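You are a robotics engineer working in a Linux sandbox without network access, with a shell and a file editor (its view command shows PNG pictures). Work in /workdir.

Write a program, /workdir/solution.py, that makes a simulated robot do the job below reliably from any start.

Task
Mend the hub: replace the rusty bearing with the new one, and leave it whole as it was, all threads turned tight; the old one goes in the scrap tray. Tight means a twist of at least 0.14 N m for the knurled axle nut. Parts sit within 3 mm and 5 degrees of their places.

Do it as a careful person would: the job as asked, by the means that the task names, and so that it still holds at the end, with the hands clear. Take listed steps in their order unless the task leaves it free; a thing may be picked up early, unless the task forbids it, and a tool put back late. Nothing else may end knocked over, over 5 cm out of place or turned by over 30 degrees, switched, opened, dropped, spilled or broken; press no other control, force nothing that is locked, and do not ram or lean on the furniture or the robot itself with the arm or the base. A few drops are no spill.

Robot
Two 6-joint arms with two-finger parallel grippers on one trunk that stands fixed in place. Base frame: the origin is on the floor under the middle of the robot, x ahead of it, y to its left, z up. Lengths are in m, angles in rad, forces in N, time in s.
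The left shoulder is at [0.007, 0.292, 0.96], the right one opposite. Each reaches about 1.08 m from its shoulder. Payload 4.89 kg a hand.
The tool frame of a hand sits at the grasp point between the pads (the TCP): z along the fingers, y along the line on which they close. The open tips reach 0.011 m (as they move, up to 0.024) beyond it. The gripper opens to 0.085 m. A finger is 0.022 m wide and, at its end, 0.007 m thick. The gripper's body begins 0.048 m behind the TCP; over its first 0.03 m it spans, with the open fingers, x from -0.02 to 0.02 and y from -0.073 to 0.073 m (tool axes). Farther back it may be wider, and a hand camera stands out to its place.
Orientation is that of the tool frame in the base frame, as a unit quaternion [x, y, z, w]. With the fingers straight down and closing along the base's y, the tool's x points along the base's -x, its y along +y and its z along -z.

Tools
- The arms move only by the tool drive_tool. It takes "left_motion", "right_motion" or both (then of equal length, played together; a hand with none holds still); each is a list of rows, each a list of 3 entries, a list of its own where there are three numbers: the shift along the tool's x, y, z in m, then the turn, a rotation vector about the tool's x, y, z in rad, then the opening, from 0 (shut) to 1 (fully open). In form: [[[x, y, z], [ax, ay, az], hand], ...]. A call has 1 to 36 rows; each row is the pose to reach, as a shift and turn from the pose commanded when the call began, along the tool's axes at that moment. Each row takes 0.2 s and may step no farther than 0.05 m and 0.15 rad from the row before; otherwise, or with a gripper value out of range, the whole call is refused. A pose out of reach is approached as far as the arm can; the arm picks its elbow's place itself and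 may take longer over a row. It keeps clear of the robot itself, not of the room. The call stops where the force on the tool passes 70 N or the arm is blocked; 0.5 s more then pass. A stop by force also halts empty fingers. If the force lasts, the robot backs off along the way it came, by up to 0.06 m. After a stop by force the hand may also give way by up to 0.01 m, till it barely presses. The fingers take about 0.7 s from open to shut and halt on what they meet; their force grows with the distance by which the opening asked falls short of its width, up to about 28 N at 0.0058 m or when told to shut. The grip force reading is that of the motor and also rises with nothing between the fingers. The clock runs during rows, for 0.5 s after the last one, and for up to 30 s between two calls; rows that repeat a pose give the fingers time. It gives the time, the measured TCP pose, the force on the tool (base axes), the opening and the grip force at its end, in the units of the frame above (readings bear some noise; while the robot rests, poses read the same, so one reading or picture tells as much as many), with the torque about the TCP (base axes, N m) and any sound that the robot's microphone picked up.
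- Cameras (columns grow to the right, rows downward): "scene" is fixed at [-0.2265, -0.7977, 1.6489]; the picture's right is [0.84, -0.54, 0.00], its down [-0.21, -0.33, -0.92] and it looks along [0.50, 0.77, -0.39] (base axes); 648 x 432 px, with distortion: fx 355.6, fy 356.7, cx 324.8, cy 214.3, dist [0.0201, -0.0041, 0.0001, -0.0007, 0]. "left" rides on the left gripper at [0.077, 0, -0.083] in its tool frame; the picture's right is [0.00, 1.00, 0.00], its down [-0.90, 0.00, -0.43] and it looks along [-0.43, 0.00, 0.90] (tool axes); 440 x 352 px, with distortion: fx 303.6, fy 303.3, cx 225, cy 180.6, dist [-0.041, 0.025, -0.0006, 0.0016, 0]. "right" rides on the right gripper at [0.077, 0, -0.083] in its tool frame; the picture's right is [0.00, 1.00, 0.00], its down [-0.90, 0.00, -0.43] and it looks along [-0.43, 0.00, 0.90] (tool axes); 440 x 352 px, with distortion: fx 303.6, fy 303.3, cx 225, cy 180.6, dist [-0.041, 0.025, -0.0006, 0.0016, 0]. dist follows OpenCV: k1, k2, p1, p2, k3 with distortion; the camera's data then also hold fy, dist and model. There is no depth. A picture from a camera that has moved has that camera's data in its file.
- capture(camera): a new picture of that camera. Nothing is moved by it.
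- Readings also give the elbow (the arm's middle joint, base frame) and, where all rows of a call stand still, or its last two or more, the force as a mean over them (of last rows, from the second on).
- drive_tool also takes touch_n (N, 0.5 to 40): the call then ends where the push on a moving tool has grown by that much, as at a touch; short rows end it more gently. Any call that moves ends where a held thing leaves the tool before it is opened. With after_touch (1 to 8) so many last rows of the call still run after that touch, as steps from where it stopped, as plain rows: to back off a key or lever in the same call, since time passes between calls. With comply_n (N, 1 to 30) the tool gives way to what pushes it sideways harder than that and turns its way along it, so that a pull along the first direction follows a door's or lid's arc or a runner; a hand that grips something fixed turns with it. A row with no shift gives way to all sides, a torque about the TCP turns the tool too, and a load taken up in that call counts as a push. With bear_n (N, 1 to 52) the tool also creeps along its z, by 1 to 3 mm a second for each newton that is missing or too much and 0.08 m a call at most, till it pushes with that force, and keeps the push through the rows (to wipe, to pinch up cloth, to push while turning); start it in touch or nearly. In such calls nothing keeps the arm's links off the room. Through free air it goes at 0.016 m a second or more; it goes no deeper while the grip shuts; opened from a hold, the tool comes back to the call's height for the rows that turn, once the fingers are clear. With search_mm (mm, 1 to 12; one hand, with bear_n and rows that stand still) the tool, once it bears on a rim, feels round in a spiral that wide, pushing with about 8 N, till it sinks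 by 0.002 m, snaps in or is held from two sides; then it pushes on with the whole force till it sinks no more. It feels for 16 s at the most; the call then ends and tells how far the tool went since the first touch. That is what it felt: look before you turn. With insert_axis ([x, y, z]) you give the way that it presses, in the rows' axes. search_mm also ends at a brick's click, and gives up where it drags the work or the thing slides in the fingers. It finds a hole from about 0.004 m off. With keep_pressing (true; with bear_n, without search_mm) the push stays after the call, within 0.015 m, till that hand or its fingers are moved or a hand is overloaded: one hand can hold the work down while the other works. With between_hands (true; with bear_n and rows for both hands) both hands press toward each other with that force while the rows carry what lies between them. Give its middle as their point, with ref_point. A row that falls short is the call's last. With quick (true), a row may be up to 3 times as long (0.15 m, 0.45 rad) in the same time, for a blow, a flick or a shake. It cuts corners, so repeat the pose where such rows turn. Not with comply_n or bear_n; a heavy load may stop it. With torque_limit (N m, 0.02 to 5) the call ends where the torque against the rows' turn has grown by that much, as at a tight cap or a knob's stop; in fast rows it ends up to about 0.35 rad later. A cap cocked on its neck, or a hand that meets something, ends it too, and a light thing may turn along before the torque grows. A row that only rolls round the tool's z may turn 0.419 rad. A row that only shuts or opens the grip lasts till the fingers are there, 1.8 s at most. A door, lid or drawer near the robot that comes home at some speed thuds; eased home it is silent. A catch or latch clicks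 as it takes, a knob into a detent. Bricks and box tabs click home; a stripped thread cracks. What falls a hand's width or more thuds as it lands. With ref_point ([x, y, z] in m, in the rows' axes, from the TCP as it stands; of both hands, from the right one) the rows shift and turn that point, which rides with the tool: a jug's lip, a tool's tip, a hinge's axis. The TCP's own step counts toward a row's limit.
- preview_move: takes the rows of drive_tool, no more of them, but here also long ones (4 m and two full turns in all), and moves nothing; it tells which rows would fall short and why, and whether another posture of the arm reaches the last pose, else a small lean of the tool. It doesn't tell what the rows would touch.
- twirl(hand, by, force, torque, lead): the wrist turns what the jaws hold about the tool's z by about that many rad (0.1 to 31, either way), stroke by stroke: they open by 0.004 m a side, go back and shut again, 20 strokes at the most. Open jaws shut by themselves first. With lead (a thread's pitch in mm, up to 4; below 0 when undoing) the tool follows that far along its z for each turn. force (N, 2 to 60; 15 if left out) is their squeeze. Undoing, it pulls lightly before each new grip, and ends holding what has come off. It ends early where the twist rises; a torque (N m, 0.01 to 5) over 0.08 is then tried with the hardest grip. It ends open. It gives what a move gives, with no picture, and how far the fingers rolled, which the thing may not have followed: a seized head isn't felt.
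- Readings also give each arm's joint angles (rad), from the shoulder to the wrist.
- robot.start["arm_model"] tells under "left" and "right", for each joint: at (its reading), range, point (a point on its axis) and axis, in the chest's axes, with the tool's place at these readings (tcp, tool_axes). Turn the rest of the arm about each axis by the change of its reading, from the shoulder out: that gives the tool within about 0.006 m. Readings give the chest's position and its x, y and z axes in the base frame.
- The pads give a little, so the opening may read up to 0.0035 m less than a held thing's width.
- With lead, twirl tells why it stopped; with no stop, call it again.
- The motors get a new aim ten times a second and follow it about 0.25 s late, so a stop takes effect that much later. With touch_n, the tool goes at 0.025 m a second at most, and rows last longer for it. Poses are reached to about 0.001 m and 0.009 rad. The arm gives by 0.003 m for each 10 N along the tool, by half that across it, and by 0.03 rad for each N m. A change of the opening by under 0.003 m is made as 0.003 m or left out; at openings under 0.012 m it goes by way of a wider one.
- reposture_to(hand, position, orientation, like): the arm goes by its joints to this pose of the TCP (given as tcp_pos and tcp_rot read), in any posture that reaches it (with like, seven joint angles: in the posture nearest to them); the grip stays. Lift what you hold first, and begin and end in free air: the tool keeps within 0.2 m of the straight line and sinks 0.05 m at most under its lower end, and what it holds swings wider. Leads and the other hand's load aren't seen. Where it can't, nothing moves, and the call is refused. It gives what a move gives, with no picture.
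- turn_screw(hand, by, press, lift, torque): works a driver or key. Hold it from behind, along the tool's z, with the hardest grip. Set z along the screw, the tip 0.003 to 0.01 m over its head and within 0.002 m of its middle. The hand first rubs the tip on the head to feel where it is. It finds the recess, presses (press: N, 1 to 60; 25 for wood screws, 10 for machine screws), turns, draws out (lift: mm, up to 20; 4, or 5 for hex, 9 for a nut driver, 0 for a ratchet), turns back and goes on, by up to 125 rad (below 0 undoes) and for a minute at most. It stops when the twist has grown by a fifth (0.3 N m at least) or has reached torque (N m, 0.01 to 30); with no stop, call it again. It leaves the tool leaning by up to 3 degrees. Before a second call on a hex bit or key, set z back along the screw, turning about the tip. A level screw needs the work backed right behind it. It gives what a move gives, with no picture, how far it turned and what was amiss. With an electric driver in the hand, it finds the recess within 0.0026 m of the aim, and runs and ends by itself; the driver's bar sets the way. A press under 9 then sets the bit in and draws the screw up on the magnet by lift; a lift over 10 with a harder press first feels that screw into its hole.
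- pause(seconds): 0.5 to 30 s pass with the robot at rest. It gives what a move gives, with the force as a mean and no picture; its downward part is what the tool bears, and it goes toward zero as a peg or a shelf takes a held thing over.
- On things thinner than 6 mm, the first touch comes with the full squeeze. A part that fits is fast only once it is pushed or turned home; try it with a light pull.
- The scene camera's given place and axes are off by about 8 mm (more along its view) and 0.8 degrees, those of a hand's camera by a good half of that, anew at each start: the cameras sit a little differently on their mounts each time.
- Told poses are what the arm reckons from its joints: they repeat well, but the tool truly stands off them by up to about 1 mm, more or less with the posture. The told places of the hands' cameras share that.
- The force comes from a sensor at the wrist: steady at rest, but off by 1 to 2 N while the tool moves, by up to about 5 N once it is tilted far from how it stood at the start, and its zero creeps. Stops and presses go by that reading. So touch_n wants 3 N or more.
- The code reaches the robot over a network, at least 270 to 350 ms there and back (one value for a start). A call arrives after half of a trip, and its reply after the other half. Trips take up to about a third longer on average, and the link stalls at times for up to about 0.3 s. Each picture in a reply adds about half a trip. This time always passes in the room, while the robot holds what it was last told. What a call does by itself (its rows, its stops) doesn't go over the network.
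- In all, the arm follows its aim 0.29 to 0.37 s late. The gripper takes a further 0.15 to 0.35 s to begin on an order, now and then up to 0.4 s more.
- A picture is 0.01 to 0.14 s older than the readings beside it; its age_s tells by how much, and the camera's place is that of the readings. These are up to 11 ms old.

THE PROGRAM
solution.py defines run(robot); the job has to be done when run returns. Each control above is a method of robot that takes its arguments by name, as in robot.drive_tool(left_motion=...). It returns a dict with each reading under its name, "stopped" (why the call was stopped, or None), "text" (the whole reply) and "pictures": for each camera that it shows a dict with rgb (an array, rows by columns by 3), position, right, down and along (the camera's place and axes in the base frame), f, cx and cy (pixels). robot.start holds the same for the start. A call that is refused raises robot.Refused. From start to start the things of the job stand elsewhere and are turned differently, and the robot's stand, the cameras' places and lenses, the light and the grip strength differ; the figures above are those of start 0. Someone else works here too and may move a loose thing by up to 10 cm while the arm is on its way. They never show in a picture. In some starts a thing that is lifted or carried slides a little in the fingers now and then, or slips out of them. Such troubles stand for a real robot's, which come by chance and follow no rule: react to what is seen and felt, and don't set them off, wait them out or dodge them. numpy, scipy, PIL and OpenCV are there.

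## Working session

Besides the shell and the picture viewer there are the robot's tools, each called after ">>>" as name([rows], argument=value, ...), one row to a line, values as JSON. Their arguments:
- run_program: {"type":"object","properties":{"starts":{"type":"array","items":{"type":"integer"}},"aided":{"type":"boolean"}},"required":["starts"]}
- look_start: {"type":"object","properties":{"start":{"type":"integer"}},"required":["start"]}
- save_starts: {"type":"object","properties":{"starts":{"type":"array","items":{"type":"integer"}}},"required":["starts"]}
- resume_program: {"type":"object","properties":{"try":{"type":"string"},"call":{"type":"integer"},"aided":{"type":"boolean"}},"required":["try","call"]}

Start 0 reads:
t: 0.0
left_tcp_pos: [0.4614, 0.1087, 1.1654]
left_tcp_rot: [0.0, 1.0, -0.001, 0.001]
left_ft_force: [0.0, 0.0, 0.0]
left_ft_torque: [0.0, 0.0, 0.0]
left_gripper_width: 0.0853
left_grasp_force: 0.1
left_joint angles: [0.393, -0.003, 0.0, 1.518, 1.517, 1.569, 0.391]
left_elbow: [0.0562, 0.414, 1.3851]
right_tcp_pos: [0.4621, -0.317, 1.187]
right_tcp_rot: [0.0, 1.0, 0.0, 0.0]
right_ft_force: [0.0, 0.0, 0.0]
right_ft_torque: [0.0, 0.0, 0.0]
right_gripper_width: 0.0853
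right_grasp_force: 0.0
right_joint angles: [-0.079, -0.225, 0.0, 1.656, 1.429, 1.571, -0.079]
right_elbow: [-0.0339, -0.4061, 1.3741]
chest position: [-0.0002, -0.0001, 0.9598]
chest axes: [[1.0, 0.0, 0.0], [0.0, 1.0, 0.0], [0.0, 0.0, 1.0]]
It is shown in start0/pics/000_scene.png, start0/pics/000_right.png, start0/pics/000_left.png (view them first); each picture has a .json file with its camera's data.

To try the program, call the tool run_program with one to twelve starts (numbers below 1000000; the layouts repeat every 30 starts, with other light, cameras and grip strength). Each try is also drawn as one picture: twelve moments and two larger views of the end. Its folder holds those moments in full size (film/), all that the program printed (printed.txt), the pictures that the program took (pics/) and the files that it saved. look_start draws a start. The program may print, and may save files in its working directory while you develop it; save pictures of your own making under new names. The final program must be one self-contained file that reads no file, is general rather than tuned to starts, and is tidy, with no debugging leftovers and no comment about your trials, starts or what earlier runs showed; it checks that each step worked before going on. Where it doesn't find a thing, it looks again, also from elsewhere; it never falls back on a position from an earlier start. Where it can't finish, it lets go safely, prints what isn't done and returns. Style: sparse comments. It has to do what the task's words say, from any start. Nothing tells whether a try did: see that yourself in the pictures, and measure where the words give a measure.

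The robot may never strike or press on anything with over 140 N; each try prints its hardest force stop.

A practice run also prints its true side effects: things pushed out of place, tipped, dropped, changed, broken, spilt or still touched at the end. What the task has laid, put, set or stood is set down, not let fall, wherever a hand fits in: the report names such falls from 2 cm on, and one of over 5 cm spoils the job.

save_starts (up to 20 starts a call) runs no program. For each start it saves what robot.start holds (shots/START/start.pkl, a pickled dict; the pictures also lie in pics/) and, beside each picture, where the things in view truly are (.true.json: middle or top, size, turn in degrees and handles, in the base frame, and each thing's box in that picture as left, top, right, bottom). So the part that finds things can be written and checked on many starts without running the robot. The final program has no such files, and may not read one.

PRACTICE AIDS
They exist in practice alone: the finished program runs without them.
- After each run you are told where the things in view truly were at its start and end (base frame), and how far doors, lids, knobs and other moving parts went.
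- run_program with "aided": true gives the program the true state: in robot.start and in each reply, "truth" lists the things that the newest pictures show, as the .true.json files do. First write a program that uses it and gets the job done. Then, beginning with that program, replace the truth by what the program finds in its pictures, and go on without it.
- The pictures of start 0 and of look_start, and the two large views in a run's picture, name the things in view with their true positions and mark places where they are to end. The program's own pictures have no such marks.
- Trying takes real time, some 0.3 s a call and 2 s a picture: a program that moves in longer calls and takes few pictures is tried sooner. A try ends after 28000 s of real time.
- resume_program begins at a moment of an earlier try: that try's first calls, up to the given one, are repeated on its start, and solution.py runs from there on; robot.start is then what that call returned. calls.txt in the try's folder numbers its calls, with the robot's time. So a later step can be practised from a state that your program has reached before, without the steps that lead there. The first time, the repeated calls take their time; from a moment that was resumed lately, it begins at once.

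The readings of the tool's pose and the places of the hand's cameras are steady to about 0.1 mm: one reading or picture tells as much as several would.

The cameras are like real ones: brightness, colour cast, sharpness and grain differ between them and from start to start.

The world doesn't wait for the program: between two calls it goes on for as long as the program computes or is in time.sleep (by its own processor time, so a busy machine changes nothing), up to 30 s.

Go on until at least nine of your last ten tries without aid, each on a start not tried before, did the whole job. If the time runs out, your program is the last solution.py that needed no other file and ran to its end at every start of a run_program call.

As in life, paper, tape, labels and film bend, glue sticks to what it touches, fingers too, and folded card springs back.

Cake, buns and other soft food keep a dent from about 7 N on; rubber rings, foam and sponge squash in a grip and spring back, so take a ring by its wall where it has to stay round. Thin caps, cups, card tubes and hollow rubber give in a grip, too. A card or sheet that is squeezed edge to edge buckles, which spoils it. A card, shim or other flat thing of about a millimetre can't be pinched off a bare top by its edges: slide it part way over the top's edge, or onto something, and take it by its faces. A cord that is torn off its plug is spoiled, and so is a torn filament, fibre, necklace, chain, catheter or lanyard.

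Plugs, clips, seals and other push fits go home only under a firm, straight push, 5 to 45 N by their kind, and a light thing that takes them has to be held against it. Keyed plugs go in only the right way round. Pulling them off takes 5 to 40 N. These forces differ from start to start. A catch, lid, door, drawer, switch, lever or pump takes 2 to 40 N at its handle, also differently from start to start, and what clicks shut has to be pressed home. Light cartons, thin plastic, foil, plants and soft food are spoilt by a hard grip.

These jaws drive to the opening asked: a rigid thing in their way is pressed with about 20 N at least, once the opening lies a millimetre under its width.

```bash
cd /workdir; ls -laR . | head -50; cat start0/pics/*.json; nproc; free -g; python3 -c "import numpy, scipy, cv2; print(numpy.__version__, scipy.__version__, cv2.__version__)"
```

```text
.:
total 16
drwxr-xr-x  4 agent agent 4096 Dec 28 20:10 .
drwxr-xr-x 22 root  root  4096 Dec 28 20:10 ..
drwxr-xr-x  2 agent agent 4096 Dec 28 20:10 pics
drwxr-xr-x  3 agent agent 4096 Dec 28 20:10 start0

./pics:
total 8
drwxr-xr-x 2 agent agent 4096 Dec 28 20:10 .
drwxr-xr-x 4 agent agent 4096 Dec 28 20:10 ..

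./start0:
total 12
drwxr-xr-x 3 agent agent 4096 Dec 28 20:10 .
drwxr-xr-x 4 agent agent 4096 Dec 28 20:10 ..
drwxr-xr-x 2 agent agent 4096 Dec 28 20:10 pics

./start0/pics:
total 904
drwxr-xr-x 2 agent agent   4096 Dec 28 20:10 .
drwxr-xr-x 3 agent agent   4096 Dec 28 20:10 ..
-rw-r--r-- 1 agent agent    273 Jan  1  1970 000_left.json
-rw-r--r-- 1 agent agent 230575 Jan  1  1970 000_left.png
-rw-r--r-- 1 agent agent    270 Jan  1  1970 000_right.json
-rw-r--r-- 1 agent agent 231048 Jan  1  1970 000_right.png
-rw-r--r-- 1 agent agent    279 Jan  1  1970 000_scene.json
-rw-r--r-- 1 agent agent 437572 Jan  1  1970 000_scene.png
{"position": [0.3841, 0.1087, 1.2492], "right": [0.0008, 1.0, -0.0028], "down": [0.9025, 0.0005, 0.4308], "along": [0.4308, -0.0029, -0.9024], "f": 303.6, "cx": 225.0, "cy": 180.6, "fy": 303.3, "dist": [-0.041, 0.025, -0.0006, 0.0016, 0], "model": "radial", "age_s": 0.054}{"position": [0.3862, -0.3163, 1.2704], "right": [0.0006, 1.0, -0.0004], "down": [0.9029, -0.0005, 0.43], "along": [0.43, -0.0006, -0.9029], "f": 303.6, "cx": 225.0, "cy": 180.6, "fy": 303.3, "dist": [-0.041, 0.025, -0.0006, 0.0016, 0], "model": "radial", "age_s": 0.05}{"position": [-0.2265, -0.7977, 1.6489], "right": [0.8416, -0.5401, 0.0], "down": [-0.2133, -0.3324, -0.9187], "along": [0.4962, 0.7732, -0.3949], "f": 355.6, "cx": 324.8, "cy": 214.3, "fy": 356.7, "dist": [0.0201, -0.0041, 0.0001, -0.0007, 0], "model": "radial", "age_s": 0.096}2
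               total        used        free      shared  buff/cache   available
Mem:               3           0           3           0           0           3
Swap:              0           0           0
2.3.5 1.16.1 4.12.0
```

View /workdir/start0/pics/000_scene.png

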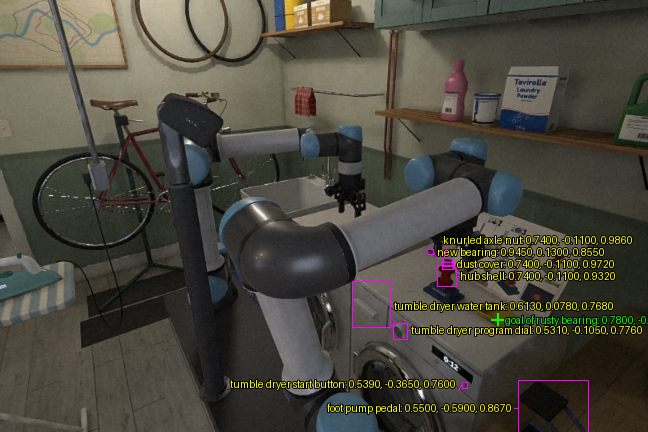

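View /workdir/start0/pics/000_right.png

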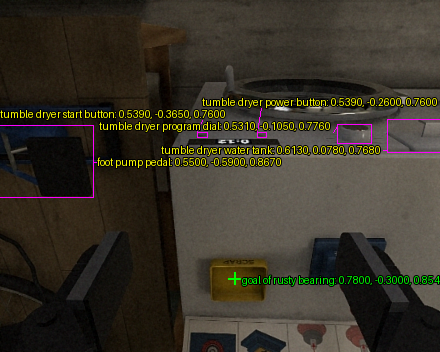

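View /workdir/start0/pics/000_left.png

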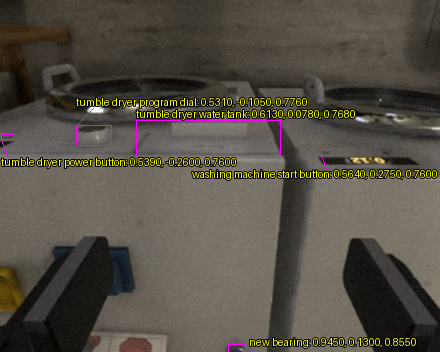

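>>> save_starts(starts=[0,1,2,3,4,5,6,7,8,9,10,11,12,13,14,15,16,17,18,19])

```text
shots/0: start.pkl, pics/000_scene.true.json, pics/000_right.true.json, pics/000_left.true.json
shots/1: start.pkl, pics/000_scene.true.json, pics/000_right.true.json, pics/000_left.true.json
shots/2: start.pkl, pics/000_scene.true.json, pics/000_right.true.json, pics/000_left.true.json
shots/3: start.pkl, pics/000_scene.true.json, pics/000_right.true.json, pics/000_left.true.json
shots/4: start.pkl, pics/000_scene.true.json, pics/000_right.true.json, pics/000_left.true.json
shots/5: start.pkl, pics/000_scene.true.json, pics/000_right.true.json, pics/000_left.true.json
shots/6: start.pkl, pics/000_scene.true.json, pics/000_right.true.json, pics/000_left.true.json
shots/7: start.pkl, pics/000_scene.true.json, pics/000_right.true.json, pics/000_left.true.json
shots/8: start.pkl, pics/000_scene.true.json, pics/000_right.true.json, pics/000_left.true.json
shots/9: start.pkl, pics/000_scene.true.json, pics/000_right.true.json, pics/000_left.true.json
shots/10: start.pkl, pics/000_scene.true.json, pics/000_right.true.json, pics/000_left.true.json
shots/11: start.pkl, pics/000_scene.true.json, pics/000_right.true.json, pics/000_left.true.json
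shots/12: start.pkl, pics/000_scene.true.json, pics/000_right.true.json, pics/000_left.true.json
shots/13: start.pkl, pics/000_scene.true.json, pics/000_right.true.json, pics/000_left.true.json
shots/14: start.pkl, pics/000_scene.true.json, pics/000_right.true.json, pics/000_left.true.json
shots/15: start.pkl, pics/000_scene.true.json, pics/000_right.true.json, pics/000_left.true.json
shots/16: start.pkl, pics/000_scene.true.json, pics/000_right.true.json, pics/000_left.true.json
shots/17: start.pkl, pics/000_scene.true.json, pics/000_right.true.json, pics/000_left.true.json
shots/18: start.pkl, pics/000_scene.true.json, pics/000_right.true.json, pics/000_left.true.json
shots/19: start.pkl, pics/000_scene.true.json, pics/000_right.true.json, pics/000_left.true.json
```

>>> save_starts(starts=[20,21,22,23,24,25,26,27,28,29])

```text
shots/20: start.pkl, pics/000_scene.true.json, pics/000_right.true.json, pics/000_left.true.json
shots/21: start.pkl, pics/000_scene.true.json, pics/000_right.true.json, pics/000_left.true.json
shots/22: start.pkl, pics/000_scene.true.json, pics/000_right.true.json, pics/000_left.true.json
shots/23: start.pkl, pics/000_scene.true.json, pics/000_right.true.json, pics/000_left.true.json
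shots/24: start.pkl, pics/000_scene.true.json, pics/000_right.true.json, pics/000_left.true.json
shots/25: start.pkl, pics/000_scene.true.json, pics/000_right.true.json, pics/000_left.true.json
shots/26: start.pkl, pics/000_scene.true.json, pics/000_right.true.json, pics/000_left.true.json
shots/27: start.pkl, pics/000_scene.true.json, pics/000_right.true.json, pics/000_left.true.json
shots/28: start.pkl, pics/000_scene.true.json, pics/000_right.true.json, pics/000_left.true.json
shots/29: start.pkl, pics/000_scene.true.json, pics/000_right.true.json, pics/000_left.true.json
```

```bash
cd /workdir; ls -R shots/0; cat shots/0/pics/*.true.json; python3 -c "
import pickle
d=pickle.load(open('shots/0/start.pkl','rb'))
for k,v in d.items():
    if k=='pictures':
        for c,p in v.items(): print(c,{a:(b if a!='rgb' else b.shape) for a,b in p.items()})
    else: print(k,repr(v))
"
```

```text
shots/0:
pics
start.pkl

shots/0/pics:
000_left.json
000_left.png
000_left.true.json
000_right.json
000_right.png
000_right.true.json
000_scene.json
000_scene.png
000_scene.true.json
{"time_s": 0.0, "things": [{"name": "new bearing", "centre": [0.945, 0.13, 0.855], "size": [0.032, 0.032, 0.01], "yaw": -89.0, "tilt": 0, "foot_top_z": [0.85, 0.86], "box": [228, 344, 245, 359]}, {"name": "hub shell", "centre": [0.74, -0.11, 0.932], "size": [0.058, 0.058, 0.07], "yaw": -90.0, "tilt": 0, "foot_top_z": [0.897, 0.967]}, {"name": "dust cover", "centre": [0.74, -0.11, 0.972], "size": [0.037, 0.037, 0.011], "yaw": -90.0, "tilt": 0, "foot_top_z": [0.967, 0.978]}, {"name": "knurled axle nut", "centre": [0.74, -0.11, 0.986], "size": [0.029, 0.029, 0.014], "yaw": -90.0, "tilt": 0, "foot_top_z": [0.979, 0.993]}, {"name": "scrap", "top": [0.78, -0.3, 0.854], "size": [0.094, 0.079], "yaw": -90.0}, {"name":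 "tumble dryer water tank", "centre": [0.613, 0.078, 0.768], "handles": [[0.517, 0.08, 0.751]], "moves": "slides", "axis": [-1.0, 0.0, 0.0], "now": 0.0, "shut_open": [0.0, 0.2], "box": [136, 120, 280, 155]}, {"name": "foot pump pedal", "centre": [0.55, -0.59, 0.867], "handles": [[0.55, -0.56, 0.892]], "moves": "turns", "axis": [-1.0, 0.0, 0.0], "pivot": [0.55, -0.77, 0.76], "now": -0.0, "shut_open": [0.0, 24.0]}, {"name": "tumble dryer start button", "centre": [0.539, -0.365, 0.76], "handles": [[0.537, -0.365, 0.76]], "moves": "slides", "axis": [1.0, 0.0, 0.0], "now": -0.0, "shut_open": [0.0, 0.002]}, {"name": "tumble dryer power button", "centre": [0.539, -0.26, 0.76], "handles": [[0.537, -0.26, 0.76]], "moves": "slides", "axis": [1.0, 0.0, 0.0], "now": -0.0, "shut_open": [0.0, 0.002], "box": [1, 134, 13, 139]}, {"name": "tumble dryer program dial", "centre": [0.531, -0.105, 0.776], "handles": [[0.529, -0.105, 0.776]], "moves": "turns", "axis": [1.0, 0.0, 0.0], "pivot": [0.541, -0.105, 0.776], "now": -0.0, "shut_open": [0.0, 315.0], "box": [76, 125, 111, 145]}, {"name": "washing machine start button", "centre": [0.564, 0.275, 0.76], "handles": [[0.562, 0.275, 0.76]], "moves": "slides", "axis": [1.0, 0.0, 0.0], "now": -0.0, "shut_open": [0.0, 0.002], "box": [321, 149, 331, 155]}]}{"time_s": 0.0, "things": [{"name": "new bearing", "centre": [0.945, 0.13, 0.855], "size": [0.032, 0.032, 0.01], "yaw": -89.0, "tilt": 0, "foot_top_z": [0.85, 0.86]}, {"name": "hub shell", "centre": [0.74, -0.11, 0.932], "size": [0.058, 0.058, 0.07], "yaw": -90.0, "tilt": 0, "foot_top_z": [0.897, 0.967]}, {"name": "dust cover", "centre": [0.74, -0.11, 0.972], "size": [0.037, 0.037, 0.011], "yaw": -90.0, "tilt": 0, "foot_top_z": [0.967, 0.978]}, {"name": "knurled axle nut", "centre": [0.74, -0.11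, 0.986], "size": [0.029, 0.029, 0.014], "yaw": -90.0, "tilt": 0, "foot_top_z": [0.979, 0.993]}, {"name": "scrap", "top": [0.78, -0.3, 0.854], "size": [0.094, 0.079], "yaw": -90.0}, {"name": "tumble dryer water tank", "centre": [0.613, 0.078, 0.768], "handles": [[0.517, 0.08, 0.751]], "moves": "slides", "axis": [-1.0, 0.0, 0.0], "now": 0.0, "shut_open": [0.0, 0.2], "box": [387, 119, 454, 152]}, {"name": "foot pump pedal", "centre": [0.55, -0.59, 0.867], "handles": [[0.55, -0.56, 0.892]], "moves": "turns", "axis": [-1.0, 0.0, 0.0], "pivot": [0.55, -0.77, 0.76], "now": -0.0, "shut_open": [0.0, 24.0], "box": [-2, 125, 93, 197]}, {"name": "tumble dryer start button", "centre": [0.539, -0.365, 0.76], "handles": [[0.537, -0.365, 0.76]], "moves": "slides", "axis": [1.0, 0.0, 0.0], "now": -0.0, "shut_open": [0.0, 0.002], "box": [197, 132, 207, 137]}, {"name": "tumble dryer power button", "centre": [0.539, -0.26, 0.76], "handles": [[0.537, -0.26, 0.76]], "moves": "slides", "axis": [1.0, 0.0, 0.0], "now": -0.0, "shut_open": [0.0, 0.002], "box": [257, 132, 266, 137]}, {"name": "tumble dryer program dial", "centre": [0.531, -0.105, 0.776], "handles": [[0.529, -0.105, 0.776]], "moves": "turns", "axis": [1.0, 0.0, 0.0], "pivot": [0.541, -0.105, 0.776], "now": -0.0, "shut_open": [0.0, 315.0], "box": [337, 124, 371, 143]}, {"name": "washing machine start button", "centre": [0.564, 0.275, 0.76], "handles": [[0.562, 0.275, 0.76]], "moves": "slides", "axis": [1.0, 0.0, 0.0], "now": -0.0, "shut_open": [0.0, 0.002]}]}{"time_s": 0.0, "things": [{"name": "new bearing", "centre": [0.945, 0.13, 0.855], "size": [0.032, 0.032, 0.01], "yaw": -89.0, "tilt": 0, "foot_top_z": [0.85, 0.86], "box": [427, 249, 433, 254]}, {"name": "hub shell", "centre": [0.74, -0.11, 0.932], "size": [0.058, 0.058, 0.07],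 "yaw": -90.0, "tilt": 0, "foot_top_z": [0.897, 0.967], "box": [437, 265, 456, 286]}, {"name": "dust cover", "centre": [0.74, -0.11, 0.972], "size": [0.037, 0.037, 0.011], "yaw": -90.0, "tilt": 0, "foot_top_z": [0.967, 0.978], "box": [442, 262, 453, 269]}, {"name": "knurled axle nut", "centre": [0.74, -0.11, 0.986], "size": [0.029, 0.029, 0.014], "yaw": -90.0, "tilt": 0, "foot_top_z": [0.979, 0.993], "box": [443, 258, 452, 266]}, {"name": "scrap", "top": [0.78, -0.3, 0.854], "size": [0.094, 0.079], "yaw": -90.0}, {"name": "tumble dryer water tank", "centre": [0.613, 0.078, 0.768], "handles": [[0.517, 0.08, 0.751]], "moves": "slides", "axis": [-1.0, 0.0, 0.0], "now": 0.0, "shut_open": [0.0, 0.2], "box": [352, 281, 390, 327]}, {"name": "foot pump pedal", "centre": [0.55, -0.59, 0.867], "handles": [[0.55, -0.56, 0.892]], "moves": "turns", "axis": [-1.0, 0.0, 0.0], "pivot": [0.55, -0.77, 0.76], "now": -0.0, "shut_open": [0.0, 24.0], "box": [518, 380, 588, 434]}, {"name": "tumble dryer start button", "centre": [0.539, -0.365, 0.76], "handles": [[0.537, -0.365, 0.76]], "moves": "slides", "axis": [1.0, 0.0, 0.0], "now": -0.0, "shut_open": [0.0, 0.002], "box": [462, 382, 467, 388]}, {"name": "tumble dryer power button", "centre": [0.539, -0.26, 0.76], "handles": [[0.537, -0.26, 0.76]], "moves": "slides", "axis": [1.0, 0.0, 0.0], "now": -0.0, "shut_open": [0.0, 0.002]}, {"name": "tumble dryer program dial", "centre": [0.531, -0.105, 0.776], "handles": [[0.529, -0.105, 0.776]], "moves": "turns", "axis": [1.0, 0.0, 0.0], "pivot": [0.541, -0.105, 0.776], "now": -0.0, "shut_open": [0.0, 315.0], "box": [393, 323, 407, 339]}, {"name": "washing machine start button", "centre": [0.564, 0.275, 0.76], "handles": [[0.562, 0.275, 0.76]], "moves": "slides", "axis": [1.0, 0.0, 0.0], "now": -0.0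, "shut_open": [0.0, 0.002]}]}stopped None
text 't: 0.0\nleft_tcp_pos: [0.4614, 0.1087, 1.1654]\nleft_tcp_rot: [0.0, 1.0, -0.001, 0.001]\nleft_ft_force: [0.0, 0.0, 0.0]\nleft_ft_torque: [0.0, 0.0, 0.0]\nleft_gripper_width: 0.0853\nleft_grasp_force: 0.1\nleft_joint angles: [0.393, -0.003, 0.0, 1.518, 1.517, 1.569, 0.391]\nleft_elbow: [0.0562, 0.414, 1.3851]\nright_tcp_pos: [0.4621, -0.317, 1.187]\nright_tcp_rot: [0.0, 1.0, 0.0, 0.0]\nright_ft_force: [0.0, 0.0, 0.0]\nright_ft_torque: [0.0, 0.0, 0.0]\nright_gripper_width: 0.0853\nright_grasp_force: 0.0\nright_joint angles: [-0.079, -0.225, 0.0, 1.656, 1.429, 1.571, -0.079]\nright_elbow: [-0.0339, -0.4061, 1.3741]\nchest position: [-0.0002, -0.0001, 0.9598]\nchest axes: [[1.0, 0.0, 0.0], [0.0, 1.0, 0.0], [0.0, 0.0, 1.0]]'
t 0.0
left_tcp_pos [0.4614, 0.1087, 1.1654]
left_tcp_rot [0.0, 1.0, -0.001, 0.001]
left_ft_force [0.0, 0.0, 0.0]
left_ft_torque [0.0, 0.0, 0.0]
left_gripper_width 0.0853
left_grasp_force 0.1
left_joint angles [0.393, -0.003, 0.0, 1.518, 1.517, 1.569, 0.391]
left_elbow [0.0562, 0.414, 1.3851]
right_tcp_pos [0.4621, -0.317, 1.187]
right_tcp_rot [0.0, 1.0, 0.0, 0.0]
right_ft_force [0.0, 0.0, 0.0]
right_ft_torque [0.0, 0.0, 0.0]
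right_gripper_width 0.0853
right_grasp_force 0.0
right_joint angles [-0.079, -0.225, 0.0, 1.656, 1.429, 1.571, -0.079]
right_elbow [-0.0339, -0.4061, 1.3741]
chest position [-0.0002, -0.0001, 0.9598]
chest axes [[1.0, 0.0, 0.0], [0.0, 1.0, 0.0], [0.0, 0.0, 1.0]]
scene {'position': array([-0.2265, -0.7977,  1.6489]), 'right': array([ 0.8416, -0.5401,  0.    ]), 'down': array([-0.2133, -0.3324, -0.9187]), 'along': array([ 0.4962,  0.7732, -0.3949]), 'f': 355.6, 'cx': 324.8, 'cy': 214.3, 'fy': 356.7, 'dist': array([ 0.0201, -0.0041,  0.0001, -0.0007,  0.    ]), 'model': 'radial', 'age_s': 0.096, 'rgb': (432, 648, 3)}
right {'position': array([ 0.3862, -0.3163,  1.2704]), 'right': array([ 6.e-04,  1.e+00, -4.e-04]), 'down': array([ 9.029e-01, -5.000e-04,  4.300e-01]), 'along': array([ 4.300e-01, -6.000e-04, -9.029e-01]), 'f': 303.6, 'cx': 225.0, 'cy': 180.6, 'fy': 303.3, 'dist': array([-0.041 ,  0.025 , -0.0006,  0.0016,  0.    ]), 'model': 'radial', 'age_s': 0.05, 'rgb': (352, 440, 3)}
left {'position': array([0.3841, 0.1087, 1.2492]), 'right': array([ 8.0e-04,  1.0e+00, -2.8e-03]), 'down': array([9.025e-01, 5.000e-04, 4.308e-01]), 'along': array([ 0.4308, -0.0029, -0.9024]), 'f': 303.6, 'cx': 225.0, 'cy': 180.6, 'fy': 303.3, 'dist': array([-0.041 ,  0.025 , -0.0006,  0.0016,  0.    ]), 'model': 'radial', 'age_s': 0.054, 'rgb': (352, 440, 3)}
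arm_model {'left': {'at': [0.392, -0.00384, 0.0, 1.51809, 1.51582, 1.56957, 0.39183], 'range': [[-2.96706, 2.96706], [-1.65806, 1.95477], [0.0, 0.0], [0.03491, 2.86234], [-1.15192, 4.76475], [-2.96706, 2.96706], [-3.05433, 3.05433]], 'point': [[0.06, 0.42, 0.0], [0.0073, 0.2925, 0.0], [0.0073, 0.2925, 0.0], [0.0558, 0.4142, 0.425], [0.4175, 0.2646, 0.4472], [0.3689, 0.1473, 0.4472], [0.4615, 0.1089, 0.3474]], 'axis': [[0.0, 0.0, -1.0], [0.3821, 0.9241, 0.0], [0.0, 0.0, 0.0], [0.3821, 0.9241, 0.0], [-0.3821, -0.9241, 0.0], [0.9241, -0.3821, 0.0017], [-0.0011, 0.0018, 1.0]], 'slides': [False, False, False, False, False, False, False], 'tcp': [0.4616, 0.1086, 0.2053], 'tool_axes': [[-1.0, 0.0003, -0.0011], [0.0003, 1.0, -0.0018], [0.0011, -0.0018, -1.0]]}, 'right': {'at': [-0.07854, -0.22585, 0.0, 1.65597, 1.43012, 1.57027, -0.07837], 'range': [[-2.96706, 2.96706], [-1.65806, 1.95477], [0.0, 0.0], [0.03491, 2.86234], [-1.15192, 4.76475], [-2.96706, 2.96706], [-3.05433, 3.05433]], 'point': [[0.06, -0.42, 0.0], [0.0708, -0.2824, 0.0], [0.0708, -0.2824, 0.0], [-0.0343, -0.4056, 0.4142], [0.3526, -0.436, 0.4692], [0.3626, -0.3094, 0.4692], [0.4623, -0.3172, 0.3692]], 'axis': [[0.0, 0.0, 1.0], [0.0785, 0.9969, 0.0], [0.0, 0.0, 0.0], [0.0785, 0.9969, 0.0], [-0.0785, -0.9969, 0.0], [-0.9969, 0.0785, 0.0001], [0.0, 0.0005, -1.0]], 'slides': [False, False, False, False, False, False, False], 'tcp': [0.4623, -0.3171, 0.2271], 'tool_axes': [[-1.0, 0.0001, 0.0001], [0.0001, 1.0, 0.0005], [0.0, 0.0005, -1.0]]}}
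```

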